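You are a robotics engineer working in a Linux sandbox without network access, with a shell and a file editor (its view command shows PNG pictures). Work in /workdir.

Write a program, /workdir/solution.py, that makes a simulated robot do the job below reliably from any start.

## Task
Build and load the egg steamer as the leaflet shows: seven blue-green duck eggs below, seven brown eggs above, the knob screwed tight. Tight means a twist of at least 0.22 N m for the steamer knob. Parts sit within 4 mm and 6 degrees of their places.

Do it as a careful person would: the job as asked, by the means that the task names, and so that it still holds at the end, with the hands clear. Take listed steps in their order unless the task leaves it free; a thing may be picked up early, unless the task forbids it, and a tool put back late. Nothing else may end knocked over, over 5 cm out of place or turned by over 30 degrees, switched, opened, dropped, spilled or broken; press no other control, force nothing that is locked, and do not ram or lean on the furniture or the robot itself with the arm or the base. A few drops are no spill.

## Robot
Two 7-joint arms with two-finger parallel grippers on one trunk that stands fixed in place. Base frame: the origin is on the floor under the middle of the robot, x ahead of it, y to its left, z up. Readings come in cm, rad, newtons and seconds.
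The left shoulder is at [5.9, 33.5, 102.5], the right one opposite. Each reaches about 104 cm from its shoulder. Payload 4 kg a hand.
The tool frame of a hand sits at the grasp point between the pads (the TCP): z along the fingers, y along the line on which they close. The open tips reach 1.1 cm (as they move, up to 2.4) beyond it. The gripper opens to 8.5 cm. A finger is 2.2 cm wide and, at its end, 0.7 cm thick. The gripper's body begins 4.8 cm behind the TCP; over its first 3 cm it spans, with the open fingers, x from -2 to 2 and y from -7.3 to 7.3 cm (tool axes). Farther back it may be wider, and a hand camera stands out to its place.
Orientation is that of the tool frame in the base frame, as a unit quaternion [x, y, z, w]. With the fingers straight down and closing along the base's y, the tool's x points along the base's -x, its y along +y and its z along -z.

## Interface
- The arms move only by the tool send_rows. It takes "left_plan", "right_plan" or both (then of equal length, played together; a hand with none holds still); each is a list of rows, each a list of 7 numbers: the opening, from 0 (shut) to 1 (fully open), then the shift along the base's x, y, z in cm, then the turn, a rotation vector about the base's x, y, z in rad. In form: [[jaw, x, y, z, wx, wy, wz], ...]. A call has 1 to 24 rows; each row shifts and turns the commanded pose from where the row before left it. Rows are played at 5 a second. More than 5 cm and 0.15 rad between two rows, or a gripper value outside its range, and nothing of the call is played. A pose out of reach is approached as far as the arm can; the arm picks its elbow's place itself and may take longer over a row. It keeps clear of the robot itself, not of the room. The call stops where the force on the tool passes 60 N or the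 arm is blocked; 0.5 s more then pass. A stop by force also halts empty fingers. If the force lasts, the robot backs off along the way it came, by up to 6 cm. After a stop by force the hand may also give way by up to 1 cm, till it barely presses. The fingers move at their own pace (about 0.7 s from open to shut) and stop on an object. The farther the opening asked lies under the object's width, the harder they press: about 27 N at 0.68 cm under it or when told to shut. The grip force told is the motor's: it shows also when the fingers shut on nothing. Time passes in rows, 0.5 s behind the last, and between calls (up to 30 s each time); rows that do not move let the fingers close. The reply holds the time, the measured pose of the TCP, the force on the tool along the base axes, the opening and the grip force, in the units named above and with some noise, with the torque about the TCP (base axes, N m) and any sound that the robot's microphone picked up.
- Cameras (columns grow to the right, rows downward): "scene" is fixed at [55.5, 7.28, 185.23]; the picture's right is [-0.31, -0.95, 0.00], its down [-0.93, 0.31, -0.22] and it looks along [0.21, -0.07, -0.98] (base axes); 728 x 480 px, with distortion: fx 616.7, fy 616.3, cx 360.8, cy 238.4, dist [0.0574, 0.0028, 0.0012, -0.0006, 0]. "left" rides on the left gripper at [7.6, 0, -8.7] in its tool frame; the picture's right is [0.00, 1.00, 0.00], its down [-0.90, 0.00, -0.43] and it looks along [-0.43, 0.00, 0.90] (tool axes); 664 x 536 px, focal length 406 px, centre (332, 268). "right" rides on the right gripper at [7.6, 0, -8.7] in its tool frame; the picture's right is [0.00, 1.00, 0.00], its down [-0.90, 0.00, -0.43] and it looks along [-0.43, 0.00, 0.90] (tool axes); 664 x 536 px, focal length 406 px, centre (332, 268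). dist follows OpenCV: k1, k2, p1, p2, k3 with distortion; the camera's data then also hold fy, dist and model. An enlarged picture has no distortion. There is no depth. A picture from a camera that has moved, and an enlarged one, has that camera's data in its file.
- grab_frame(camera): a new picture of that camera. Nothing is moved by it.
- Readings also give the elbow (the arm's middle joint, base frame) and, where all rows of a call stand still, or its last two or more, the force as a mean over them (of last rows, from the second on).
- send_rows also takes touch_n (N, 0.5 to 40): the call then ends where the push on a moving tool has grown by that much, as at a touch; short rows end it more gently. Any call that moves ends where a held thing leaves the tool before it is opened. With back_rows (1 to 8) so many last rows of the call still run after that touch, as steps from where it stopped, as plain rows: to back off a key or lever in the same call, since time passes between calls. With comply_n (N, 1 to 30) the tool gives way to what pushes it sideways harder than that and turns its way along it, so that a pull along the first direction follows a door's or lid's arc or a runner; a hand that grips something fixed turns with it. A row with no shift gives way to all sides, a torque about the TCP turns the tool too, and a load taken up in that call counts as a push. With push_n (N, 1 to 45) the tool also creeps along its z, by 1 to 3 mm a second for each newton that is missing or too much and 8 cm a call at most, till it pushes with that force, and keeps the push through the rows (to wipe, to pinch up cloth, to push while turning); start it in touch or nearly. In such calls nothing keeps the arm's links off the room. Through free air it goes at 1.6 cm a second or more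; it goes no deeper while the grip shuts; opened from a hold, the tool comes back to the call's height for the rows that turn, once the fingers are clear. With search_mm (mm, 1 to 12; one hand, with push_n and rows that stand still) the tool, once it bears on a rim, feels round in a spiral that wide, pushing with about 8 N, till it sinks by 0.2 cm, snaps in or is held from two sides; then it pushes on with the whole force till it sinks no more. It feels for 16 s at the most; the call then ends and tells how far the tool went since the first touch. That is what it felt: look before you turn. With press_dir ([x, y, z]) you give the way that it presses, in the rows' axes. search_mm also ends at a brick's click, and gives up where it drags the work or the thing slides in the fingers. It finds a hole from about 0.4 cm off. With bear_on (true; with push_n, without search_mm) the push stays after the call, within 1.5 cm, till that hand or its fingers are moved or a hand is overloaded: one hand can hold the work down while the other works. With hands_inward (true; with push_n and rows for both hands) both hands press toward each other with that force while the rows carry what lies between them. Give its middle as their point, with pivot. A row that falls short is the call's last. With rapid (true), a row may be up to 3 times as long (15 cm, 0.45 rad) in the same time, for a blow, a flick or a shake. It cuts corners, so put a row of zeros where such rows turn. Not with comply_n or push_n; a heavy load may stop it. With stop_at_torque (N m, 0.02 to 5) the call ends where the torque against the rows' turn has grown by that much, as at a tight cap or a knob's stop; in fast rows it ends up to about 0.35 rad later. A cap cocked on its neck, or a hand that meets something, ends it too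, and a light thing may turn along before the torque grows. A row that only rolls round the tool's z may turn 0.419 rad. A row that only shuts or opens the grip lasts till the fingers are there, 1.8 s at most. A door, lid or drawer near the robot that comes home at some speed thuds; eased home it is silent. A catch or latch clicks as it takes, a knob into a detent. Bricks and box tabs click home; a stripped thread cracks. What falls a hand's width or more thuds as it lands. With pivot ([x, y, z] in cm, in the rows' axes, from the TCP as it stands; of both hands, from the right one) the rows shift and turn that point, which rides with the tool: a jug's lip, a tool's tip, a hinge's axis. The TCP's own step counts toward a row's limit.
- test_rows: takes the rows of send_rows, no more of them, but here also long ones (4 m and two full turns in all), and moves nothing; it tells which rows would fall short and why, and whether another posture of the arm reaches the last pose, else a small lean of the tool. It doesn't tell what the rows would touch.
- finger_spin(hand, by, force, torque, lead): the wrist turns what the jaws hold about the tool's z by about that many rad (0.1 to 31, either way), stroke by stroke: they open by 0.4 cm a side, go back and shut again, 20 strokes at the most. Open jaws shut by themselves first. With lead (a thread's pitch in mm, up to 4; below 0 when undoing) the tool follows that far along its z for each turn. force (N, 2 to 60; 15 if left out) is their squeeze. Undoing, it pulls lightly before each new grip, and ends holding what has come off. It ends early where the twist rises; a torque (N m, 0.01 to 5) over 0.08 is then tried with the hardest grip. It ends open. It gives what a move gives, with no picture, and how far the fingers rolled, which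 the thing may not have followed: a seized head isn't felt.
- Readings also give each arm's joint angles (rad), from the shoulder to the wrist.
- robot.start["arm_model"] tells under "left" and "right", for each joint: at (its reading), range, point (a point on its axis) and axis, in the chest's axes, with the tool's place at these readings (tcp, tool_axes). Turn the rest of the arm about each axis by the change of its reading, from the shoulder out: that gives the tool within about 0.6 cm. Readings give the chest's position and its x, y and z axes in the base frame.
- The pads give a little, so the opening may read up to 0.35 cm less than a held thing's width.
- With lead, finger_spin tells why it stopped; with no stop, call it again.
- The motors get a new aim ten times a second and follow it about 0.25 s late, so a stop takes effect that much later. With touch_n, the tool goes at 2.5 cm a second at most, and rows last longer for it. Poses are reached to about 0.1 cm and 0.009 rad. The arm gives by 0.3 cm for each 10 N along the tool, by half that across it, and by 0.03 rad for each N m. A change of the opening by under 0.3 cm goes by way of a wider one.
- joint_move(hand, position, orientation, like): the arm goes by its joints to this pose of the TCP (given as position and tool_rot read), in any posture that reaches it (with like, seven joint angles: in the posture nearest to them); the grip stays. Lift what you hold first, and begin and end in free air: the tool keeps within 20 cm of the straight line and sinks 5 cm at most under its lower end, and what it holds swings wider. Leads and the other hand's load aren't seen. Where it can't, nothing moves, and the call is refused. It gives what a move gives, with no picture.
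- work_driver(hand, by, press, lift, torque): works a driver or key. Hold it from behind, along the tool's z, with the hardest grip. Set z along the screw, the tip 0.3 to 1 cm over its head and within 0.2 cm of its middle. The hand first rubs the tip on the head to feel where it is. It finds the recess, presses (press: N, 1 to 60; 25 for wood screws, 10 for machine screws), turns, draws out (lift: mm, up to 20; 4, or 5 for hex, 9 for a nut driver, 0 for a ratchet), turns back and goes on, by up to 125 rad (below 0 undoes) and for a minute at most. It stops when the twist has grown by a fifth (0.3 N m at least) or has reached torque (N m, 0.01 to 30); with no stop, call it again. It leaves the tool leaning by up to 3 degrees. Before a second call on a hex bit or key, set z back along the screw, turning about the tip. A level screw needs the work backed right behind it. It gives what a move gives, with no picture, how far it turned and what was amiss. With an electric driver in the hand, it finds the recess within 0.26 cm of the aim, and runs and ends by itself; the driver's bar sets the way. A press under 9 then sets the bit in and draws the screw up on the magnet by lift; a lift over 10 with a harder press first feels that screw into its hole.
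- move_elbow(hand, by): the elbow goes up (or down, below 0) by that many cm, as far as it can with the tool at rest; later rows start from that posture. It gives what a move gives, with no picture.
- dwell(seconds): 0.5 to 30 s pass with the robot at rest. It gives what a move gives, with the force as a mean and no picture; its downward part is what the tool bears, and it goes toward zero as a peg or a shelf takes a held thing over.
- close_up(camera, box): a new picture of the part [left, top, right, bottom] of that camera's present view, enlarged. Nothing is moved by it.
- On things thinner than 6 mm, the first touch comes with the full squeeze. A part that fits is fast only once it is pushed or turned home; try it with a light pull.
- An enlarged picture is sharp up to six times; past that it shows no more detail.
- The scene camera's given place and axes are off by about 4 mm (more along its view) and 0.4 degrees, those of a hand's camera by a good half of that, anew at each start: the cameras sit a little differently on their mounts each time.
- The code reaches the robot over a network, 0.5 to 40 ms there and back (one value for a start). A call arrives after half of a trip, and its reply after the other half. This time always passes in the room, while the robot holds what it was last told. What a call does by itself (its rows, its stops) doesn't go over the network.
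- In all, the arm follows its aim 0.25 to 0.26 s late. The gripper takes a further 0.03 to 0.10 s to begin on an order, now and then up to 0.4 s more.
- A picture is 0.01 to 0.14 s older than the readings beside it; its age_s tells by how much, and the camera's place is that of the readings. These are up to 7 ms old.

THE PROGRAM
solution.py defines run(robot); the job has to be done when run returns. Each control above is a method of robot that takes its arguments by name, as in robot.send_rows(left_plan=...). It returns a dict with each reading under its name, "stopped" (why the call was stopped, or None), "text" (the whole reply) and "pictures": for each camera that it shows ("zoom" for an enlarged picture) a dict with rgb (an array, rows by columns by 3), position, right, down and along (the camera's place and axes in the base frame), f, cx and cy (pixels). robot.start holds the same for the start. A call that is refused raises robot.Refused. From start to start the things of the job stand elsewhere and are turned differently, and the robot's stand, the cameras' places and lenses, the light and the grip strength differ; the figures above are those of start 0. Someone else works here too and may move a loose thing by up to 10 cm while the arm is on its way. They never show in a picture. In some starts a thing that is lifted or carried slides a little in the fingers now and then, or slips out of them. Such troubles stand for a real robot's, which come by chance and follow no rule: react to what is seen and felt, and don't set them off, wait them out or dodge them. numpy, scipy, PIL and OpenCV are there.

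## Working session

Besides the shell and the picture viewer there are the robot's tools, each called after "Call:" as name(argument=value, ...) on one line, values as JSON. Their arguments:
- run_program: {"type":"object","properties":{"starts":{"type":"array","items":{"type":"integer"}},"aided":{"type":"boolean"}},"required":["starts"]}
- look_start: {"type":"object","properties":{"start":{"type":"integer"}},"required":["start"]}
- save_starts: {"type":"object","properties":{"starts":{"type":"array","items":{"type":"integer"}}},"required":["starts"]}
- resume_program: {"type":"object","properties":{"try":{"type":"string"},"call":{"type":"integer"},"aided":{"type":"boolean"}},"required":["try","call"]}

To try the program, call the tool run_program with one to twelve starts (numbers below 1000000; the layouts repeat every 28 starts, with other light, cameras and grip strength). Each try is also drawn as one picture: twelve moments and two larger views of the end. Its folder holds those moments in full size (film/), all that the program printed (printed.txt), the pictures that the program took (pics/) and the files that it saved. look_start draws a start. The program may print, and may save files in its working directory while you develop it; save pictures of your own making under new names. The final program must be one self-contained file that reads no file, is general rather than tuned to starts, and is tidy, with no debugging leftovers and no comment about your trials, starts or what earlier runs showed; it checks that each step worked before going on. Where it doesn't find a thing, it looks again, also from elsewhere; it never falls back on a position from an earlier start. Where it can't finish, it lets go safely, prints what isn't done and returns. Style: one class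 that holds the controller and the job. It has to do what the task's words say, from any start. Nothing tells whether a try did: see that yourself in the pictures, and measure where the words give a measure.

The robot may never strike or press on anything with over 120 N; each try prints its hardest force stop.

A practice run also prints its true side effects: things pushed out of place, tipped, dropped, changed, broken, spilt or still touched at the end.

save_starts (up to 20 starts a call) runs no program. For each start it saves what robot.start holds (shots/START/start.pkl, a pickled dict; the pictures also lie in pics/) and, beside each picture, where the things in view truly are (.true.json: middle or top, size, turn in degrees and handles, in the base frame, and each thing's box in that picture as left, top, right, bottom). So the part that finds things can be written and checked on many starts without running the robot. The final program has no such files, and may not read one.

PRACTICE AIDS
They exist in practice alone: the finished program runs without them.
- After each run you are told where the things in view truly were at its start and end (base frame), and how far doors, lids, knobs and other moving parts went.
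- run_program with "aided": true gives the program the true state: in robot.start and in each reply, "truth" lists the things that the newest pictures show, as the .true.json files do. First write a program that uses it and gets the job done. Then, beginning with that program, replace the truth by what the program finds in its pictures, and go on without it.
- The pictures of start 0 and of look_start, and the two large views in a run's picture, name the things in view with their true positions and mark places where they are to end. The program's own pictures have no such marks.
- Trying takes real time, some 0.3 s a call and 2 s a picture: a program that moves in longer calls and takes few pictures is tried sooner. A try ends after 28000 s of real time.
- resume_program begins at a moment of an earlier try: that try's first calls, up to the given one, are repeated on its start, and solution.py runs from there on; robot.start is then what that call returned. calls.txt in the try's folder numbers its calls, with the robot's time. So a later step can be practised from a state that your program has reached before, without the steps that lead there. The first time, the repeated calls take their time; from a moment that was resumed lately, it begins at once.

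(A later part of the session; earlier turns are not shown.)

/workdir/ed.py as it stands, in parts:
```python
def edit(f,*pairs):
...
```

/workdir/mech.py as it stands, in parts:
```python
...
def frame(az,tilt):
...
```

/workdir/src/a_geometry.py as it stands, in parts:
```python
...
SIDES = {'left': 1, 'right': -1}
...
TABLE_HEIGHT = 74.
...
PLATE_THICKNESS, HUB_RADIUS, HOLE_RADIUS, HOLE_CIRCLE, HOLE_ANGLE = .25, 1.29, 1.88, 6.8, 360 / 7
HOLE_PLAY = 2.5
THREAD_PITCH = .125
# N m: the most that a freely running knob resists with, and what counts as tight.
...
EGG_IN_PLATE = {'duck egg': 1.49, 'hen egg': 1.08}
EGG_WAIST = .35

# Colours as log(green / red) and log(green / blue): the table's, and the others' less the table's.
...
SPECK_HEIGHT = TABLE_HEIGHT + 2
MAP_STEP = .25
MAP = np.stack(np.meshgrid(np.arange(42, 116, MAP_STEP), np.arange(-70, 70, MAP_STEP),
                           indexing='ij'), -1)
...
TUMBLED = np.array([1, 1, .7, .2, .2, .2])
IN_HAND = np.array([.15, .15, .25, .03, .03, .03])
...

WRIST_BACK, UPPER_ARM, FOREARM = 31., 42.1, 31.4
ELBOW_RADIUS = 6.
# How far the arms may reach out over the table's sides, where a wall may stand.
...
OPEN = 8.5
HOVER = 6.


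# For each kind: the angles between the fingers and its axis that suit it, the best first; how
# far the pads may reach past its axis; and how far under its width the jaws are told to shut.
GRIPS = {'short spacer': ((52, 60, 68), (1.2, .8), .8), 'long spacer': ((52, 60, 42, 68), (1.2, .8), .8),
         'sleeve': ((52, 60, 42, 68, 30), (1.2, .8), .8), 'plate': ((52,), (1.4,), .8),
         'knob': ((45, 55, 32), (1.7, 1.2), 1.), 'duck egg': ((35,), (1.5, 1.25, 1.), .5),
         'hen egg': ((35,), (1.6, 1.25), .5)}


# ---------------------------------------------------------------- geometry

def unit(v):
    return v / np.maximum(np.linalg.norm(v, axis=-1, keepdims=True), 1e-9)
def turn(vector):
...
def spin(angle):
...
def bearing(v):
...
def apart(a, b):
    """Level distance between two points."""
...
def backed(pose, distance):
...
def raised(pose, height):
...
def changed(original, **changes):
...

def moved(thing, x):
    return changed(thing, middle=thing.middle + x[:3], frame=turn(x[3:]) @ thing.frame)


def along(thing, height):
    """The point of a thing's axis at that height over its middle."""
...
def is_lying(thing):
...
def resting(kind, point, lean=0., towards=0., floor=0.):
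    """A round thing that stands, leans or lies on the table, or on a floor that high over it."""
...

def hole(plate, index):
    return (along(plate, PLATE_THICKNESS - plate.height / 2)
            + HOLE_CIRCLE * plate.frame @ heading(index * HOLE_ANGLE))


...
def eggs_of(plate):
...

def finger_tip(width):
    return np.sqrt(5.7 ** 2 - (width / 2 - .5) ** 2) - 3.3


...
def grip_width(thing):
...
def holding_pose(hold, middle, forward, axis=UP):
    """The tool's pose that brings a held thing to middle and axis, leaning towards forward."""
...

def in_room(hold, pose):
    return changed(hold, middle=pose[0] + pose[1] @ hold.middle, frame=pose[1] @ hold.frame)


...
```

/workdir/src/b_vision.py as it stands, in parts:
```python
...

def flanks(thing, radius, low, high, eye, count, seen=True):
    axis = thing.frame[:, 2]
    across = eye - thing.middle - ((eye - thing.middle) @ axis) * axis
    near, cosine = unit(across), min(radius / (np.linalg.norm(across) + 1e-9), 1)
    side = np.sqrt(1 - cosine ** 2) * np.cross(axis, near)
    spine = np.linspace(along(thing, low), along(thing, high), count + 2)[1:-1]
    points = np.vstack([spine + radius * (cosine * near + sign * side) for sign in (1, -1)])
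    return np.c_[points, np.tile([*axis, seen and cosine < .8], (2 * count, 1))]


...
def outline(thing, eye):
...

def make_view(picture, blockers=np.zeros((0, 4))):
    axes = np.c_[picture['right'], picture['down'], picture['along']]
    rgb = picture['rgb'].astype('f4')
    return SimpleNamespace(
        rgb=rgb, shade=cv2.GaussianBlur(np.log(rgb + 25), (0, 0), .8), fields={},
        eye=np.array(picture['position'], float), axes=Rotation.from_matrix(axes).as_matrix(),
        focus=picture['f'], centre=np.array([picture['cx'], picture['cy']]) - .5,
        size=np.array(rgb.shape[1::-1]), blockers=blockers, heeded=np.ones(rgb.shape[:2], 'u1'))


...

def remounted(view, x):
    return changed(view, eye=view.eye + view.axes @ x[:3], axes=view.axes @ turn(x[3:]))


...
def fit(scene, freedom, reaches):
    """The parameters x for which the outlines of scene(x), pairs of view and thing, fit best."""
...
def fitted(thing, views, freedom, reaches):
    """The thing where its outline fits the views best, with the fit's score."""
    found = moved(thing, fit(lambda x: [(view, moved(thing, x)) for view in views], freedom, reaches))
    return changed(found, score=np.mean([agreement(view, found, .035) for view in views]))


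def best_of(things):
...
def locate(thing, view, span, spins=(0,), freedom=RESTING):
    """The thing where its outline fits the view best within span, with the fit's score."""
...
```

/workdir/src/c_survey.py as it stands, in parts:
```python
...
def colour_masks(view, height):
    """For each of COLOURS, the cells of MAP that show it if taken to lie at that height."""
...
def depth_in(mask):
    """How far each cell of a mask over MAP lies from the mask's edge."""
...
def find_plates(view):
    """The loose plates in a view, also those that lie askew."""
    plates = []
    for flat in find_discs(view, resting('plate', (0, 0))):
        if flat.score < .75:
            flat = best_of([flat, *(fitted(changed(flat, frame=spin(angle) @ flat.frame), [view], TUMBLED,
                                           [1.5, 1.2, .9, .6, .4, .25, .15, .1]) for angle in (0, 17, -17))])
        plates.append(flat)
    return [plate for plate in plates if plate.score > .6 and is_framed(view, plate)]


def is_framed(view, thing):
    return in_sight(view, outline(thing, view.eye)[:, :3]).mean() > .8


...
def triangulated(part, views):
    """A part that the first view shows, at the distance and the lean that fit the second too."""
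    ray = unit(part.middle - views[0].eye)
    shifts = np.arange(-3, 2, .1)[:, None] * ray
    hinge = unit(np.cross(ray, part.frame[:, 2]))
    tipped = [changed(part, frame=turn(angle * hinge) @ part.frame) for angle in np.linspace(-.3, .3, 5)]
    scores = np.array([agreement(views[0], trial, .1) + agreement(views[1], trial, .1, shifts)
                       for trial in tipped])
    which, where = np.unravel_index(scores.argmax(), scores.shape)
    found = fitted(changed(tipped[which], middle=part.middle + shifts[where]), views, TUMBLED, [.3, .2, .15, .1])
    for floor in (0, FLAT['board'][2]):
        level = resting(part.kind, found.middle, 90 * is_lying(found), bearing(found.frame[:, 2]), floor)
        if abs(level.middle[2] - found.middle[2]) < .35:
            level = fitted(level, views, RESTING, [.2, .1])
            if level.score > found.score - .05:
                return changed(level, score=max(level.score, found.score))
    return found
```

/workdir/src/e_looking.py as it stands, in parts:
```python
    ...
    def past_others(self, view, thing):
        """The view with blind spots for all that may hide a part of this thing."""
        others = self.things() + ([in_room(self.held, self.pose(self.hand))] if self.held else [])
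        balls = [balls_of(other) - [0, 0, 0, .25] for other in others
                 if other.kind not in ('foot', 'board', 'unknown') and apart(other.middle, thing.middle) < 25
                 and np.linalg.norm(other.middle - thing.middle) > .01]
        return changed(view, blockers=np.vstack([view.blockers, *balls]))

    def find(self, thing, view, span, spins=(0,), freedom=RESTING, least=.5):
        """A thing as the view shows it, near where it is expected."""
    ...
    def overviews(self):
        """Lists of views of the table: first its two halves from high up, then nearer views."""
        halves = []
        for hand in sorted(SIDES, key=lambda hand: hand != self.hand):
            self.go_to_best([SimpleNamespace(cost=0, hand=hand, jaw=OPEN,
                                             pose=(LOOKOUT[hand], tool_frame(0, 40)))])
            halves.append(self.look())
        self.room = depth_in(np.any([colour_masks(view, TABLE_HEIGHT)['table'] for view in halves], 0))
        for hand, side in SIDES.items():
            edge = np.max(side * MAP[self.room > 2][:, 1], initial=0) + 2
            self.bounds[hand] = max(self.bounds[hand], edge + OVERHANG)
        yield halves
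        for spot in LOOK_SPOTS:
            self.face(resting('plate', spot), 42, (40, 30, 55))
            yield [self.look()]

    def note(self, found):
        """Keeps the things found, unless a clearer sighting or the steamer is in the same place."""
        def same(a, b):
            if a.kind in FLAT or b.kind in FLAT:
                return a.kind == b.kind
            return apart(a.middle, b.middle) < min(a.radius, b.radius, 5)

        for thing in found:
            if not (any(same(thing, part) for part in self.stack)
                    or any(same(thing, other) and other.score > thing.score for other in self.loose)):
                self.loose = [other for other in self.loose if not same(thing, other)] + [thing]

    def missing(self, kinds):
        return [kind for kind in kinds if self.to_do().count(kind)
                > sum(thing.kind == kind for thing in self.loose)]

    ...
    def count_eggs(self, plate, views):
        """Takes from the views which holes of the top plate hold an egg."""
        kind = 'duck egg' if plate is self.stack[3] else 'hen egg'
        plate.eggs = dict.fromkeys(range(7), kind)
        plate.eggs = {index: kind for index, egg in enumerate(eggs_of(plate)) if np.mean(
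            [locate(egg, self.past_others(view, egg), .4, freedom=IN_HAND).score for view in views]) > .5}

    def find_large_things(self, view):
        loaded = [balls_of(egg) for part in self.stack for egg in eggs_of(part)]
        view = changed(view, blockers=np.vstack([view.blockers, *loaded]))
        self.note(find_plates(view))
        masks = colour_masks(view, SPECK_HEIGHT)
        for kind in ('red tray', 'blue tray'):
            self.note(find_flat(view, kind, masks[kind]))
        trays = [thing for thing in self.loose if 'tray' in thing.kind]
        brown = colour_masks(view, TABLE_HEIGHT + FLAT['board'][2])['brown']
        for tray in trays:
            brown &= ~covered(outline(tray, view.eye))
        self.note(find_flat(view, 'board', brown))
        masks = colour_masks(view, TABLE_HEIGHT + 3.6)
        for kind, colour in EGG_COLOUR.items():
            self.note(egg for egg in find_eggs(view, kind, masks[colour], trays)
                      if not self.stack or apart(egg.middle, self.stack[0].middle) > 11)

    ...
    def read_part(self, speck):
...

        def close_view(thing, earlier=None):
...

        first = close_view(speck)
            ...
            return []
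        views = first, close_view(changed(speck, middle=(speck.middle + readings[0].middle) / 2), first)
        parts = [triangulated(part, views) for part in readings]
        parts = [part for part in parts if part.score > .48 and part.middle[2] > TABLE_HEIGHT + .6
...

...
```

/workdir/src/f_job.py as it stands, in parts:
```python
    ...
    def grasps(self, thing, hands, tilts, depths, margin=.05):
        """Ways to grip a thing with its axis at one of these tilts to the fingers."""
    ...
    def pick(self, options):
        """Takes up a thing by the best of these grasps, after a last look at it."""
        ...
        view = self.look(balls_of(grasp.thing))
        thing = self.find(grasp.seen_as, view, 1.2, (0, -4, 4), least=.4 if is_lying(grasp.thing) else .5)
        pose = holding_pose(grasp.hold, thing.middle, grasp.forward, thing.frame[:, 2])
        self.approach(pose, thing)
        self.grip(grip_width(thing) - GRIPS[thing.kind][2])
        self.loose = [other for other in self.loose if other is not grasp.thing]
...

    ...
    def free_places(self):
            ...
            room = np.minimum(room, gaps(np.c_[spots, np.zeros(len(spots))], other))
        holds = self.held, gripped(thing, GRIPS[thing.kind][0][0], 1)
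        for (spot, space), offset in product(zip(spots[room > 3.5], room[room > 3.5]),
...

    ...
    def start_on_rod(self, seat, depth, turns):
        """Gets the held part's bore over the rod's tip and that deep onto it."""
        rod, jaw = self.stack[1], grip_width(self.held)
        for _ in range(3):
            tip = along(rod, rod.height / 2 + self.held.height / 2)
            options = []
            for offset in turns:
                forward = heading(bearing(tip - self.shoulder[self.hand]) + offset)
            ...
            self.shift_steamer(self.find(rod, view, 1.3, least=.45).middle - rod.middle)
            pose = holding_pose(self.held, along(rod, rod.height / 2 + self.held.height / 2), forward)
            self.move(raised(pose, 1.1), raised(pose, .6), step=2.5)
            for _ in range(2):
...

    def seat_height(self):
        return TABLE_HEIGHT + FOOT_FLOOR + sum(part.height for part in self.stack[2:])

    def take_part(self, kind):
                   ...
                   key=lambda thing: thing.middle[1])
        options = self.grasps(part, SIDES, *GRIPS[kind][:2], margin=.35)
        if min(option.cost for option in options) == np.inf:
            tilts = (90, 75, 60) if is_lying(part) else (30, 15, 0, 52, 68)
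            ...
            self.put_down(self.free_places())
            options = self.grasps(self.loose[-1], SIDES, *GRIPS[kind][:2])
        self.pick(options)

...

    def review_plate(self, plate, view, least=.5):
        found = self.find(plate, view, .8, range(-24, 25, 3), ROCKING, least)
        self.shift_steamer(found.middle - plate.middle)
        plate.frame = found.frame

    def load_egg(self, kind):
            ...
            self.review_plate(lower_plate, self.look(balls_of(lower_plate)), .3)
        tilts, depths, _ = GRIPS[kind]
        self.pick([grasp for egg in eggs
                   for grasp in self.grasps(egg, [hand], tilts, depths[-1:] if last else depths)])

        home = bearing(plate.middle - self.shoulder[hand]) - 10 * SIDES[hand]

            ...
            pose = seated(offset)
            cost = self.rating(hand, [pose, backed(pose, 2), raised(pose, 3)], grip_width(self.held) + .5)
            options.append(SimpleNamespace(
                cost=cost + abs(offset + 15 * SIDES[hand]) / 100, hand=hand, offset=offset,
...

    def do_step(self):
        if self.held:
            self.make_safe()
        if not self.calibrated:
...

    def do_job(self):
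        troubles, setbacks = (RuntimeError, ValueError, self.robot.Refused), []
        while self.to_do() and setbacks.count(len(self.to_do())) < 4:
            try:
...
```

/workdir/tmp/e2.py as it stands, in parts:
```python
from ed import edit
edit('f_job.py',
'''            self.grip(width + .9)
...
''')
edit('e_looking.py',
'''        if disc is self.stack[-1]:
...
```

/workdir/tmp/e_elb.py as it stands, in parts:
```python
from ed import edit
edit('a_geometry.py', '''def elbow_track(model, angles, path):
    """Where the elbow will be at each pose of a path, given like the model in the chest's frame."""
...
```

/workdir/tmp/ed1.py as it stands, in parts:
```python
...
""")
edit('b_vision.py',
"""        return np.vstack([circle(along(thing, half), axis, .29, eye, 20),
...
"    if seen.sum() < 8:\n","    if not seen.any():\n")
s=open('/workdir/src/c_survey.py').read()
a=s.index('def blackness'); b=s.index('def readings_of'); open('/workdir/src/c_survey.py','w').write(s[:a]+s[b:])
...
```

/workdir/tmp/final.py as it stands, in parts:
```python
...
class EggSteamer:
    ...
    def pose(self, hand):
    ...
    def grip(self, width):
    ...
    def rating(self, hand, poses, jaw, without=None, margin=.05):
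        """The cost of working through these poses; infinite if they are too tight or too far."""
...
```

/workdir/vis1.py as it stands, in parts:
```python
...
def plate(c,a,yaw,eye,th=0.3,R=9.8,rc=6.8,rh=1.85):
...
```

```bash
cd /workdir && cp -r src src_035 && cat > tmp/e.py <<'E'
from ed import edit
edit('a_geometry.py', '''HOVER = 6.


# For each kind: the angles between the fingers and its axis that suit it, the best first; how
# far the pads may reach past its axis; and how far under its width the jaws are told to shut.
GRIPS = {'short spacer': ((52, 60, 68), (1.2, .8), .8), 'long spacer': ((52, 60, 42, 68), (1.2, .8), .8),
         'sleeve': ((52, 60, 42, 68, 30), (1.2, .8), .8), 'plate': ((52,), (1.4,), .8),
         'knob': ((45, 55, 32), (1.7, 1.2), 1.), 'duck egg': ((35,), (1.5, 1.25, 1.), .5),
         'hen egg': ((35,), (1.6, 1.25), .5)}
''', '''HOVER = 6.

# For each kind: the angles between the fingers and its axis that suit it, the best first; how
# far the pads may reach past its axis; and how far under its width the jaws are told to shut.
GRIPS = {
    'short spacer': SimpleNamespace(tilts=(52, 60, 68), depths=(1.2, .8), squeeze=.8),
    'long spacer': SimpleNamespace(tilts=(52, 60, 42, 68), depths=(1.2, .8), squeeze=.8),
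    'sleeve': SimpleNamespace(tilts=(52, 60, 42, 68, 30), depths=(1.2, .8), squeeze=.8),
    'plate': SimpleNamespace(tilts=(52,), depths=(1.4,), squeeze=.8),
    'knob': SimpleNamespace(tilts=(45, 55, 32), depths=(1.7, 1.2), squeeze=1.),
    'duck egg': SimpleNamespace(tilts=(35,), depths=(1.5, 1.25, 1.), squeeze=.5),
    'hen egg': SimpleNamespace(tilts=(35,), depths=(1.6, 1.25), squeeze=.5),
}
''', '''WRIST_BACK, UPPER_ARM, FOREARM = 31., 42.1, 31.4
''', '''# The arm's links: from the tool back to the wrist, and on both sides of the elbow.
WRIST_BACK, UPPER_ARM, FOREARM = 31., 42.1, 31.4
''', '''HOLE_PLAY = 2.5
''', '''# How far an egg can be swung round the rod in its hole before the plate follows.
HOLE_PLAY = 2.5
''', '''EGG_WAIST = .35
''', '''# How far over an egg's middle it is widest.
EGG_WAIST = .35
''', '''MAP_STEP = .25
''', '''# A grid of (x, y) over all the space in front of the robot.
MAP_STEP = .25
''', '''def finger_tip(width):
''', '''def finger_tip(width):
    """How far the finger tips reach beyond the tool's centre at that opening."""
''', '''def hole(plate, index):
''', '''def hole(plate, index):
    """The middle of one of a plate's seven holes."""
''', '''def moved(thing, x):
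''', '''def moved(thing, x):
    """The thing shifted by x[:3] and turned by the rotation vector x[3:]."""
''', '''def in_room(hold, pose):
''', '''def in_room(hold, pose):
    """A thing given in the tool frame, with the tool at that pose."""
''')
edit('b_vision.py', '''    found = moved(thing, fit(lambda x: [(view, moved(thing, x)) for view in views], freedom, reaches))
''', '''    best = fit(lambda x: [(view, moved(thing, x)) for view in views], freedom, reaches)
    found = moved(thing, best)
''', '''def flanks(thing, radius, low, high, eye, count, seen=True):
''', '''def flanks(thing, radius, low, high, eye, count, seen=True):
    """The two straight sides of a cylinder's outline."""
''', '''def make_view(picture, blockers=np.zeros((0, 4))):
''', '''def make_view(picture, blockers=np.zeros((0, 4))):
    """A picture with its camera, and with balls that stand for what may block the sight."""
''', '''def remounted(view, x):
''', '''def remounted(view, x):
    """The view with its camera shifted by x[:3] and turned by x[3:], in its own axes."""
''')
edit('c_survey.py', '''            flat = best_of([flat, *(fitted(changed(flat, frame=spin(angle) @ flat.frame), [view], TUMBLED,
                                           [1.5, 1.2, .9, .6, .4, .25, .15, .1]) for angle in (0, 17, -17))])
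''', '''            askew = [fitted(changed(flat, frame=spin(angle) @ flat.frame), [view], TUMBLED,
                            [1.5, 1.2, .9, .6, .4, .25, .15, .1]) for angle in (0, 17, -17)]
            flat = best_of([flat, *askew])
''', '''    tipped = [changed(part, frame=turn(angle * hinge) @ part.frame) for angle in np.linspace(-.3, .3, 5)]
''', '''    tipped = [changed(part, frame=turn(angle * hinge) @ part.frame)
              for angle in np.linspace(-.3, .3, 5)]
''', '''    found = fitted(changed(tipped[which], middle=part.middle + shifts[where]), views, TUMBLED, [.3, .2, .15, .1])
''', '''    rough = changed(tipped[which], middle=part.middle + shifts[where])
    found = fitted(rough, views, TUMBLED, [.3, .2, .15, .1])
''', '''        level = resting(part.kind, found.middle, 90 * is_lying(found), bearing(found.frame[:, 2]), floor)
''', '''        level = resting(part.kind, found.middle, 90 * is_lying(found),
                        bearing(found.frame[:, 2]), floor)
''', '''def is_framed(view, thing):
''', '''def is_framed(view, thing):
    """Whether nearly all of a thing is in sight."""
''')
edit('e_looking.py', '''                 if other.kind not in ('foot', 'board', 'unknown') and apart(other.middle, thing.middle) < 25
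                 and np.linalg.norm(other.middle - thing.middle) > .01]
''', '''                 if other.kind not in ('foot', 'board', 'unknown')
                 and apart(other.middle, thing.middle) < 25
                 and np.linalg.norm(other.middle - thing.middle) > .01]
''', '''        self.room = depth_in(np.any([colour_masks(view, TABLE_HEIGHT)['table'] for view in halves], 0))
''', '''        bare = [colour_masks(view, TABLE_HEIGHT)['table'] for view in halves]
        self.room = depth_in(np.any(bare, axis=0))
''', '''            if not (any(same(thing, part) for part in self.stack)
                    or any(same(thing, other) and other.score > thing.score for other in self.loose)):
''', '''            rivals = self.stack + [other for other in self.loose if other.score > thing.score]
            if not any(same(thing, rival) for rival in rivals):
''', '''        plate.eggs = {index: kind for index, egg in enumerate(eggs_of(plate)) if np.mean(
            [locate(egg, self.past_others(view, egg), .4, freedom=IN_HAND).score for view in views]) > .5}
''', '''        scores = np.mean([[locate(egg, self.past_others(view, egg), .4, freedom=IN_HAND).score
                           for egg in eggs_of(plate)] for view in views], axis=0)
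        plate.eggs = {index: kind for index in range(7) if scores[index] > .5}
''', '''        views = first, close_view(changed(speck, middle=(speck.middle + readings[0].middle) / 2), first)
''', '''        between = changed(speck, middle=(speck.middle + readings[0].middle) / 2)
        views = first, close_view(between, first)
''', '''    def find_large_things(self, view):
''', '''    def find_large_things(self, view):
        """Notes the loose plates, the trays, the board and the eggs that a view shows."""
''', '''    def missing(self, kinds):
''', '''    def missing(self, kinds):
        """Those of the kinds of which fewer are known than the job still needs."""
''')
edit('f_job.py', '''        thing = self.find(grasp.seen_as, view, 1.2, (0, -4, 4), least=.4 if is_lying(grasp.thing) else .5)
''', '''        least = .4 if is_lying(grasp.thing) else .5
        thing = self.find(grasp.seen_as, view, 1.2, (0, -4, 4), least=least)
''', 'GRIPS[thing.kind][2]', 'GRIPS[thing.kind].squeeze', 'GRIPS[thing.kind][0][0]', 'GRIPS[thing.kind].tilts[0]',
'''            pose = holding_pose(self.held, along(rod, rod.height / 2 + self.held.height / 2), forward)
''', '''            pose = holding_pose(self.held, along(rod, over), forward)
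''', '''        rod, jaw = self.stack[1], grip_width(self.held)
        for _ in range(3):
            tip = along(rod, rod.height / 2 + self.held.height / 2)
''', '''        rod, jaw = self.stack[1], grip_width(self.held)
        over = (rod.height + self.held.height) / 2
        for _ in range(3):
            tip = along(rod, over)
''', '''        options = self.grasps(part, SIDES, *GRIPS[kind][:2], margin=.35)
''', '''        grip = GRIPS[kind]
        options = self.grasps(part, SIDES, grip.tilts, grip.depths, margin=.35)
''', '''SIDES, *GRIPS[kind][:2])
''', '''SIDES, grip.tilts, grip.depths)
''', '''        tilts, depths, _ = GRIPS[kind]
        self.pick([grasp for egg in eggs
                   for grasp in self.grasps(egg, [hand], tilts, depths[-1:] if last else depths)])
''', '''        depths = GRIPS[kind].depths[-1:] if last else GRIPS[kind].depths
        self.pick([grasp for egg in eggs
                   for grasp in self.grasps(egg, [hand], GRIPS[kind].tilts, depths)])
''', '''            cost = self.rating(hand, [pose, backed(pose, 2), raised(pose, 3)], grip_width(self.held) + .5)
''', '''            way = [pose, backed(pose, 2), raised(pose, 3)]
            cost = self.rating(hand, way, grip_width(self.held) + .5)
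''', '''    def review_plate(self, plate, view, least=.5):
''', '''    def review_plate(self, plate, view, least=.5):
        """Takes from a view where a plate on the rod is and how it is turned."""
''', '''    def seat_height(self):
''', '''    def seat_height(self):
        """The height of the top of what is on the rod."""
''', '''    def do_step(self):
''', '''    def do_step(self):
        """Does the next step of the job, after a new look at the table where that is due."""
''', '''    def do_job(self):
''', '''    def do_job(self):
        """Works through the steps, tries each up to four times, and ends with the hands clear."""
''')
E
./py tmp/e.py; awk 'length>100{print FILENAME":"FNR": "length": "$0}' src/[a-w]_*.py; grep -n "GRIPS" src/*.py | grep -v "^src/a_"; ./mk
```

```text
src/f_job.py:41:        self.grip(grip_width(thing) - GRIPS[thing.kind].squeeze)
src/f_job.py:92:        holds = self.held, gripped(thing, GRIPS[thing.kind].tilts[0], 1)
src/f_job.py:149:        grip = GRIPS[kind]
src/f_job.py:193:        depths = GRIPS[kind].depths[-1:] if last else GRIPS[kind].depths
src/f_job.py:195:                   for grasp in self.grasps(egg, [hand], GRIPS[kind].tilts, depths)])
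src/f_job.py:341:            self.survey(GRIPS)
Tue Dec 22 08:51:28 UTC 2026
```

Call:
run_program(starts=[197,200,203,204,205,206,207,208,209], aided=true)

```text
start 197: the program ran to its end; ended at 1260 s after 642 calls; force stops 0; side effects: none; picture: runs/036_start197/film.png
truly, at the start (base frame, cm): steamer foot middle [75.8, 3.0, 83.1], turned -89.0 degrees; short spacer middle [71.8, 19.9, 75.1], turned 1.0 degrees; duck egg middle [58.1, 38.6, 77.8], turned 9.0 degrees; duck egg middle [58.1, 32.4, 77.8], turned -9.0 degrees; duck egg middle [58.2, 26.2, 77.8], turned 9.0 degrees; duck egg middle [58.3, 20.0, 77.8], turned 24.0 degrees; duck egg middle [63.7, 35.6, 77.9], turned 7.0 degrees; duck egg middle [63.8, 29.4, 77.8], turned -180.0 degrees; duck egg middle [63.8, 23.2, 77.9], turned -6.0 degrees; egg plate middle [81.1, 41.5, 75.0], turned 110.0 degrees; long spacer middle [54.7, 8.2, 76.7], turned 16.0 degrees; hen egg middle [55.8, -12.5, 77.4], turned 90.0 degrees; hen egg middle [55.8, -18.7, 77.5], turned -43.0 degrees; hen egg middle [55.9, -24.9, 77.5], turned 43.0 degrees; hen egg middle [55.9, -31.1, 77.4], turned -146.0 degrees; hen egg middle [61.4, -15.5, 77.5], turned 20.0 degrees
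truly, at the end (base frame, cm): steamer foot middle [75.7, 3.0, 83.1], turned -89.0 degrees; short spacer middle [75.7, 3.0, 75.9], turned 15.0 degrees; duck egg middle [75.8, 9.8, 78.7], turned 101.0 degrees; duck egg middle [82.2, 1.4, 78.7], turned -88.0 degrees; duck egg middle [78.4, -3.1, 78.7], turned -85.0 degrees; duck egg middle [81.1, 7.1, 78.7], turned -161.0 degrees; duck egg middle [72.5, -3.0, 78.8], turned -114.0 degrees; duck egg middle [69.0, 1.6, 78.7], turned 144.0 degrees; duck egg middle [70.4, 7.4, 78.8], turned -132.0 degrees; egg plate middle [75.6, 3.0, 78.0], turned 24.0 degrees; long spacer middle [75.7, 3.0, 81.7], turned -114.0 degrees; hen egg middle [82.3, 1.2, 85.8], turned -12.0 degrees; hen egg middle [81.2, 7.0, 85.8], turned -17.0 degrees; hen egg middle [76.0, 9.8, 85.8], turned 57.0 degrees; hen egg middle [78.4, -3.3, 85.8], turned -63.0 degrees; hen egg middle [72.5, -3.0, 85.8], turned -160.0 degrees
The steamer is built.

start 200: the program ran to its end; ended at 1532 s after 765 calls; force stops 0; side effects: none; picture: runs/036_start200/film.png
truly, at the start (base frame, cm): steamer foot middle [76.3, 8.9, 83.1], turned -94.0 degrees; short spacer middle [61.0, 6.1, 75.9], turned -43.0 degrees; duck egg middle [57.7, 45.9, 77.8], turned 9.0 degrees; duck egg middle [57.7, 39.7, 77.8], turned -9.0 degrees; duck egg middle [57.7, 33.5, 77.8], turned 9.0 degrees; duck egg middle [57.7, 27.3, 77.8], turned 24.0 degrees; duck egg middle [63.3, 42.8, 77.9], turned 6.0 degrees; duck egg middle [63.3, 36.6, 77.8], turned 180.0 degrees; duck egg middle [63.3, 30.4, 77.9], turned -6.0 degrees; egg plate middle [82.7, 33.7, 75.0], turned -72.0 degrees; long spacer middle [53.1, 15.9, 74.9], turned -88.0 degrees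; hen egg middle [60.5, -7.9, 77.4], turned 88.0 degrees; hen egg middle [60.3, -14.1, 77.5], turned -45.0 degrees; hen egg middle [60.1, -20.3, 77.5], turned 41.0 degrees; hen egg middle [59.9, -26.5, 77.4], turned -148.0 degrees; hen egg middle [66.0, -11.2, 77.5], turned 18.0 degrees
truly, at the end (base frame, cm): steamer foot middle [76.3, 8.9, 83.1], turned -94.0 degrees; short spacer middle [76.4, 8.8, 75.9], turned 53.0 degrees; duck egg middle [81.4, 13.3, 78.8], turned 121.0 degrees; duck egg middle [79.5, 2.8, 78.7], turned -104.0 degrees; duck egg middle [83.0, 7.6, 78.7], turned -106.0 degrees; duck egg middle [76.0, 15.6, 78.7], turned -100.0 degrees; duck egg middle [70.8, 12.8, 78.7], turned 151.0 degrees; duck egg middle [69.8, 7.0, 78.7], turned -74.0 degrees; duck egg middle [73.7, 2.6, 78.7], turned 141.0 degrees; egg plate middle [76.3, 8.8, 78.0], turned -126.0 degrees; long spacer middle [76.4, 8.8, 81.7], turned 46.0 degrees; hen egg middle [79.5, 2.9, 85.8], turned -60.0 degrees; hen egg middle [81.4, 13.4, 85.8], turned -42.0 degrees; hen egg middle [83.0, 7.7, 85.8], turned 28.0 degrees; hen egg middle [73.6, 2.7, 85.8], turned -67.0 degrees; hen egg middle [69.8, 7.1, 85.9], turned 56.0 degrees
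Setback: the left hand did not get where it was sent.
The steamer is built.

start 203: the program ran to its end; ended at 1438 s after 630 calls; force stops 0; side effects: none; picture: runs/036_start203/film.png
truly, at the start (base frame, cm): steamer foot middle [75.0, -3.9, 83.1], turned -88.0 degrees; short spacer middle [60.6, 7.2, 75.1], turned 148.0 degrees; duck egg middle [57.4, 32.1, 77.8], turned 7.0 degrees; duck egg middle [57.2, 25.9, 77.8], turned -11.0 degrees; duck egg middle [57.0, 19.7, 77.8], turned 7.0 degrees; duck egg middle [56.8, 13.5, 77.8], turned 22.0 degrees; duck egg middle [62.9, 28.8, 77.9], turned 4.0 degrees; duck egg middle [62.7, 22.6, 77.8], turned 178.0 degrees; duck egg middle [62.5, 16.4, 77.9], turned -8.0 degrees; egg plate middle [82.5, 24.9, 75.0], turned 23.0 degrees; long spacer middle [59.8, 2.4, 77.5], turned -24.0 degrees; hen egg middle [64.0, -25.5, 77.4], turned 90.0 degrees; hen egg middle [64.0, -31.7, 77.5], turned -43.0 degrees; hen egg middle [64.0, -37.9, 77.5], turned 43.0 degrees; hen egg middle [64.0, -44.1, 77.4], turned -147.0 degrees; hen egg middle [69.6, -28.6, 77.5], turned 20.0 degrees
truly, at the end (base frame, cm): steamer foot middle [75.0, -3.9, 83.1], turned -88.0 degrees; short spacer middle [69.9, -7.0, 75.7], turned 130.0 degrees; duck egg middle [57.4, 32.1, 77.8], turned 7.0 degrees; duck egg middle [57.2, 25.9, 77.8], turned -11.0 degrees; duck egg middle [57.0, 19.7, 77.8], turned 7.0 degrees; duck egg middle [56.8, 13.5, 77.8], turned 22.0 degrees; duck egg middle [62.9, 28.8, 77.9], turned 4.0 degrees; duck egg middle [62.7, 22.6, 77.8], turned 178.0 degrees; duck egg middle [62.5, 16.4, 77.9], turned -8.0 degrees; egg plate middle [82.5, 24.9, 75.0], turned 23.0 degrees; long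 spacer middle [59.8, 2.4, 77.5], turned -24.0 degrees; hen egg middle [64.0, -25.5, 77.4], turned 90.0 degrees; hen egg middle [64.0, -31.7, 77.5], turned -43.0 degrees; hen egg middle [64.0, -37.9, 77.5], turned 43.0 degrees; hen egg middle [64.0, -44.1, 77.4], turned -147.0 degrees; hen egg middle [69.6, -28.6, 77.5], turned 20.0 degrees
Setback: the short spacer is not properly in the fingers.
Setback: not found: short spacer.
Setback: not found: short spacer.
Setback: not found: short spacer.
Not done: short spacer, plate, duck egg, duck egg, duck egg, duck egg, duck egg, duck egg, duck egg, long spacer, plate, hen egg, hen egg, hen egg, hen egg, hen egg, hen egg, hen egg, sleeve, knob, tightening

start 204: the program ran to its end; ended at 1294 s after 691 calls; force stops 0; side effects: none; picture: runs/036_start204/film.png
truly, at the start (base frame, cm): steamer foot middle [80.9, -5.8, 83.1], turned -85.0 degrees; short spacer middle [59.0, -6.6, 75.9], turned 32.0 degrees; duck egg middle [58.1, 25.8, 77.8], turned 9.0 degrees; duck egg middle [58.1, 19.6, 77.8], turned -9.0 degrees; duck egg middle [58.1, 13.4, 77.8], turned 9.0 degrees; duck egg middle [58.1, 7.2, 77.8], turned 24.0 degrees; duck egg middle [63.7, 22.7, 77.9], turned 6.0 degrees; duck egg middle [63.7, 16.5, 77.8], turned 180.0 degrees; duck egg middle [63.7, 10.3, 77.9], turned -6.0 degrees; egg plate middle [79.6, 21.7, 75.0], turned 7.0 degrees; long spacer middle [64.1, 33.1, 76.7], turned -16.0 degrees; hen egg middle [58.0, -30.7, 77.4], turned 92.0 degrees; hen egg middle [58.2, -36.9, 77.5], turned -41.0 degrees; hen egg middle [58.4, -43.1, 77.5], turned 45.0 degrees; hen egg middle [58.7, -49.3, 77.4], turned -144.0 degrees; hen egg middle [63.7, -33.6, 77.5], turned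 22.0 degrees
truly, at the end (base frame, cm): steamer foot middle [80.9, -5.8, 83.1], turned -85.0 degrees; short spacer middle [81.0, -5.8, 75.9], turned 78.0 degrees; duck egg middle [81.7, 0.9, 78.7], turned 175.0 degrees; duck egg middle [87.3, -8.1, 78.8], turned -93.0 degrees; duck egg middle [83.1, -12.3, 78.8], turned -174.0 degrees; duck egg middle [86.6, -2.3, 78.8], turned 72.0 degrees; duck egg middle [77.2, -11.6, 78.7], turned 180.0 degrees; duck egg middle [74.1, -6.6, 78.7], turned -43.0 degrees; duck egg middle [76.1, -1.0, 78.8], turned -101.0 degrees; egg plate middle [80.9, -5.8, 78.0], turned -84.0 degrees; long spacer middle [81.0, -5.8, 81.7], turned -132.0 degrees; hen egg middle [77.2, -11.5, 85.8], turned -116.0 degrees; hen egg middle [87.3, -8.1, 85.8], turned -39.0 degrees; hen egg middle [86.7, -2.2, 85.8], turned -76.0 degrees; hen egg middle [83.1, -12.2, 85.8], turned -79.0 degrees; hen egg middle [81.7, 1.0, 85.8], turned 46.0 degrees
The steamer is built.

start 205: the program ran to its end; ended at 1257 s after 635 calls; force stops 0; side effects: none; picture: runs/036_start205/film.png
truly, at the start (base frame, cm): steamer foot middle [84.4, -5.5, 83.1], turned -82.0 degrees; short spacer middle [69.2, -9.5, 75.9], turned -132.0 degrees; duck egg middle [63.1, 30.8, 77.8], turned 9.0 degrees; duck egg middle [63.1, 24.6, 77.8], turned -9.0 degrees; duck egg middle [63.1, 18.4, 77.8], turned 9.0 degrees; duck egg middle [63.1, 12.2, 77.8], turned 24.0 degrees; duck egg middle [68.7, 27.7, 77.9], turned 6.0 degrees; duck egg middle [68.7, 21.5, 77.8], turned 180.0 degrees; duck egg middle [68.7, 15.3, 77.9], turned -6.0 degrees; egg plate middle [84.6, 24.3, 75.0], turned 85.0 degrees; long spacer middle [59.9, -12.9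, 76.7], turned -147.0 degrees; hen egg middle [64.2, -22.9, 77.4], turned 91.0 degrees; hen egg middle [64.4, -29.1, 77.5], turned -42.0 degrees; hen egg middle [64.5, -35.3, 77.5], turned 44.0 degrees; hen egg middle [64.6, -41.5, 77.4], turned -145.0 degrees; hen egg middle [69.9, -25.9, 77.5], turned 21.0 degrees
truly, at the end (base frame, cm): steamer foot middle [84.5, -5.5, 83.1], turned -82.0 degrees; duck egg middle [85.1, 1.2, 78.7], turned 82.0 degrees; duck egg middle [90.9, -7.7, 78.7], turned -7.0 degrees; duck egg middle [86.8, -11.9, 78.7], turned -124.0 degrees; duck egg middle [90.1, -1.8, 78.7], turned 108.0 degrees; duck egg middle [80.9, -11.3, 78.7], turned -119.0 degrees; duck egg middle [77.7, -6.4, 78.7], turned -165.0 degrees; duck egg middle [79.6, -0.8, 78.7], turned -163.0 degrees; egg plate middle [84.4, -5.5, 78.0], turned 20.0 degrees; long spacer middle [84.5, -5.5, 81.7], turned 131.0 degrees; hen egg middle [81.0, -11.3, 85.8], turned -156.0 degrees; hen egg middle [90.9, -7.5, 85.8], turned 56.0 degrees; hen egg middle [90.1, -1.7, 85.8], turned -136.0 degrees; hen egg middle [86.8, -11.8, 85.8], turned 8.0 degrees; hen egg middle [85.0, 1.3, 85.8], turned 30.0 degrees; hen egg middle [79.5, -0.7, 85.9], turned -75.0 degrees
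The steamer is built.

start 206: the program ran to its end; ended at 1457 s after 721 calls; force stops 0; side effects: none; picture: runs/036_start206/film.png
truly, at the start (base frame, cm): steamer foot middle [79.8, -5.6, 83.1], turned -94.0 degrees; short spacer middle [65.4, 4.0, 75.1], turned 50.0 degrees; duck egg middle [55.6, 34.8, 77.8], turned 10.0 degrees; duck egg middle [55.8, 28.6, 77.8], turned -8.0 degrees; duck egg middle [55.9, 22.4, 77.8], turned 10.0 degrees; duck egg middle [56.0, 16.2, 77.8], turned 25.0 degrees; duck egg middle [61.3, 31.8, 77.9], turned 8.0 degrees; duck egg middle [61.4, 25.6, 77.8], turned -179.0 degrees; duck egg middle [61.5, 19.4, 77.9], turned -5.0 degrees; egg plate middle [79.5, 28.8, 75.0], turned -79.0 degrees; long spacer middle [54.5, 9.9, 76.7], turned -17.0 degrees; hen egg middle [62.5, -23.7, 77.4], turned 82.0 degrees; hen egg middle [61.7, -29.8, 77.5], turned -51.0 degrees; hen egg middle [60.9, -36.0, 77.5], turned 35.0 degrees; hen egg middle [60.0, -42.1, 77.4], turned -154.0 degrees; hen egg middle [67.7, -27.5, 77.5], turned 12.0 degrees
truly, at the end (base frame, cm): steamer foot middle [79.8, -5.6, 83.1], turned -94.0 degrees; short spacer middle [79.9, -5.6, 75.9], turned 69.0 degrees; duck egg middle [80.6, 1.1, 78.7], turned -33.0 degrees; duck egg middle [76.1, -11.3, 78.7], turned -118.0 degrees; duck egg middle [86.1, -8.0, 78.7], turned -98.0 degrees; duck egg middle [85.6, -2.1, 78.7], turned 27.0 degrees; duck egg middle [73.0, -6.3, 78.7], turned 151.0 degrees; duck egg middle [75.1, -0.8, 78.7], turned 121.0 degrees; duck egg middle [81.9, -12.1, 78.8], turned -100.0 degrees; egg plate middle [79.8, -5.6, 78.0], turned 173.0 degrees; long spacer middle [79.8, -5.7, 81.7], turned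 177.0 degrees; hen egg middle [82.0, -12.0, 85.8], turned -59.0 degrees; hen egg middle [85.6, -2.0, 85.8], turned -4.0 degrees; hen egg middle [86.2, -7.9, 85.8], turned 51.0 degrees; hen egg middle [76.1, -11.3, 85.8], turned -129.0 degrees; hen egg middle [73.0, -6.3, 85.8], turned 66.0 degrees
Setback: the short spacer is not where it was expected.
The steamer is built.

start 207: the program ran to its end; ended at 1350 s after 662 calls; force stops 0; side effects: none; picture: runs/036_start207/film.png
truly, at the start (base frame, cm): steamer foot middle [76.7, 0.6, 83.1], turned -177.0 degrees; short spacer middle [62.5, 6.8, 74.9], turned -89.0 degrees; duck egg middle [61.8, 39.8, 77.8], turned 8.0 degrees; duck egg middle [61.7, 33.6, 77.8], turned -10.0 degrees; duck egg middle [61.6, 27.4, 77.8], turned 8.0 degrees; duck egg middle [61.5, 21.2, 77.8], turned 23.0 degrees; duck egg middle [67.3, 36.6, 77.9], turned 6.0 degrees; duck egg middle [67.2, 30.4, 77.8], turned 179.0 degrees; duck egg middle [67.1, 24.2, 77.9], turned -7.0 degrees; egg plate middle [87.2, 28.7, 75.0], turned 6.0 degrees; long spacer middle [63.1, -4.8, 76.7], turned 17.0 degrees; hen egg middle [56.7, -19.8, 77.4], turned 94.0 degrees; hen egg middle [57.2, -26.0, 77.5], turned -38.0 degrees; hen egg middle [57.7, -32.2, 77.5], turned 48.0 degrees; hen egg middle [58.2, -38.3, 77.4], turned -142.0 degrees; hen egg middle [62.5, -22.4, 77.5], turned 24.0 degrees
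truly, at the end (base frame, cm): steamer foot middle [76.7, 0.6, 83.1], turned -177.0 degrees; short spacer middle [76.7, 0.6, 75.9], turned -89.0 degrees; duck egg middle [77.0, 7.3, 78.7], turned 97.0 degrees; duck egg middle [83.2, -1.2, 78.7], turned 14.0 degrees; duck egg middle [79.3, -5.6, 78.7], turned -77.0 degrees; duck egg middle [82.2, 4.6, 78.8], turned 33.0 degrees; duck egg middle [73.4, -5.3, 78.7], turned -135.0 degrees; duck egg middle [70.0, -0.6, 78.7], turned 175.0 degrees; duck egg middle [71.6, 5.1, 78.7], turned 175.0 degrees; egg plate middle [76.7, 0.6, 78.0], turned -80.0 degrees; long spacer middle [76.7, 0.6, 81.7], turned -33.0 degrees; hen egg middle [79.2, -5.8, 85.8], turned -62.0 degrees; hen egg middle [82.4, 4.4, 85.9], turned -57.0 degrees; hen egg middle [77.3, 7.4, 85.8], turned 55.0 degrees; hen egg middle [83.2, -1.5, 85.8], turned 156.0 degrees; hen egg middle [73.3, -5.3, 85.8], turned 179.0 degrees
Setback: the left hand did not get where it was sent.
The steamer is built.

start 208: the program ran to its end; ended at 1325 s after 659 calls; force stops 0; side effects: none; picture: runs/036_start208/film.png
truly, at the start (base frame, cm): steamer foot middle [74.1, 7.3, 83.1], turned -89.0 degrees; short spacer middle [54.5, -8.8, 75.1], turned 33.0 degrees; duck egg middle [58.1, 40.8, 77.8], turned 9.0 degrees; duck egg middle [58.1, 34.6, 77.8], turned -9.0 degrees; duck egg middle [58.1, 28.4, 77.8], turned 9.0 degrees; duck egg middle [58.1, 22.2, 77.8], turned 24.0 degrees; duck egg middle [63.7, 37.7, 77.9], turned 6.0 degrees; duck egg middle [63.7, 31.5, 77.8], turned 180.0 degrees; duck egg middle [63.7, 25.3, 77.9], turned -6.0 degrees; egg plate middle [79.5, 29.5, 75.0], turned -90.0 degrees; long spacer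 middle [51.3, 11.5, 76.7], turned 110.0 degrees; hen egg middle [59.0, -16.1, 77.4], turned 92.0 degrees; hen egg middle [59.2, -22.3, 77.5], turned -41.0 degrees; hen egg middle [59.4, -28.5, 77.5], turned 45.0 degrees; hen egg middle [59.6, -34.7, 77.4], turned -144.0 degrees; hen egg middle [64.7, -19.0, 77.5], turned 22.0 degrees
truly, at the end (base frame, cm): steamer foot middle [74.1, 7.3, 83.1], turned -89.0 degrees; duck egg middle [73.9, 14.0, 78.8], turned 92.0 degrees; duck egg middle [80.7, 5.9, 78.7], turned -107.0 degrees; duck egg middle [77.1, 1.2, 78.7], turned -84.0 degrees; duck egg middle [79.3, 11.6, 78.8], turned 47.0 degrees; duck egg middle [71.2, 1.1, 78.7], turned -162.0 degrees; duck egg middle [67.4, 5.7, 78.7], turned -30.0 degrees; duck egg middle [68.6, 11.4, 78.7], turned -66.0 degrees; egg plate middle [74.0, 7.3, 78.0], turned -179.0 degrees; long spacer middle [74.1, 7.3, 81.7], turned 18.0 degrees; hen egg middle [80.8, 5.8, 85.8], turned 19.0 degrees; hen egg middle [79.4, 11.5, 85.8], turned 99.0 degrees; hen egg middle [74.1, 14.0, 85.8], turned 91.0 degrees; hen egg middle [77.1, 1.1, 85.8], turned -78.0 degrees; hen egg middle [71.2, 1.1, 85.8], turned 142.0 degrees; hen egg middle [67.5, 5.6, 85.9], turned 129.0 degrees
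The steamer is built.

start 209: the program ran to its end; ended at 1289 s after 640 calls; force stops 0; side effects: none; picture: runs/036_start209/film.png
truly, at the start (base frame, cm): steamer foot middle [78.1, 0.9, 83.1], turned -97.0 degrees; short spacer middle [54.3, 8.8, 75.1], turned 59.0 degrees; duck egg middle [57.0, 35.6, 77.8], turned 14.0 degrees; duck egg middle [57.6, 29.4, 77.8], turned -4.0 degrees; duck egg middle [58.2, 23.2, 77.8], turned 14.0 degrees; duck egg middle [58.7, 17.1, 77.8], turned 29.0 degrees; duck egg middle [62.9, 33.0, 77.9], turned 12.0 degrees; duck egg middle [63.4, 26.8, 77.8], turned -175.0 degrees; duck egg middle [64.0, 20.7, 77.9], turned -1.0 degrees; egg plate middle [79.1, 26.6, 75.0], turned -90.0 degrees; long spacer middle [63.9, -6.2, 76.7], turned 143.0 degrees; hen egg middle [58.5, -16.6, 77.4], turned 91.0 degrees; hen egg middle [58.6, -22.8, 77.5], turned -41.0 degrees; hen egg middle [58.8, -29.0, 77.5], turned 45.0 degrees; hen egg middle [59.0, -35.2, 77.4], turned -145.0 degrees; hen egg middle [64.1, -19.6, 77.5], turned 21.0 degrees
truly, at the end (base frame, cm): steamer foot middle [78.0, 0.9, 83.1], turned -97.0 degrees; short spacer middle [78.1, 0.9, 75.9], turned 143.0 degrees; duck egg middle [78.5, 7.6, 78.7], turned 78.0 degrees; duck egg middle [80.5, -5.4, 78.7], turned -80.0 degrees; duck egg middle [84.5, -1.1, 78.7], turned 47.0 degrees; duck egg middle [83.6, 4.7, 78.7], turned 133.0 degrees; duck egg middle [74.6, -5.0, 78.7], turned 51.0 degrees; duck egg middle [71.3, -0.1, 78.8], turned 176.0 degrees; duck egg middle [73.0, 5.5, 78.7], turned 130.0 degrees; egg plate middle [78.0, 0.9, 78.0], turned -133.0 degrees; long spacer middle [78.1, 0.9, 81.7], turned 39.0 degrees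; hen egg middle [80.5, -5.4, 85.8], turned -70.0 degrees; hen egg middle [83.7, 4.8, 85.8], turned 19.0 degrees; hen egg middle [84.5, -1.1, 85.8], turned 27.0 degrees; hen egg middle [74.6, -4.9, 85.8], turned -114.0 degrees; hen egg middle [71.3, 0.0, 85.9], turned -135.0 degrees
The steamer is built.
```

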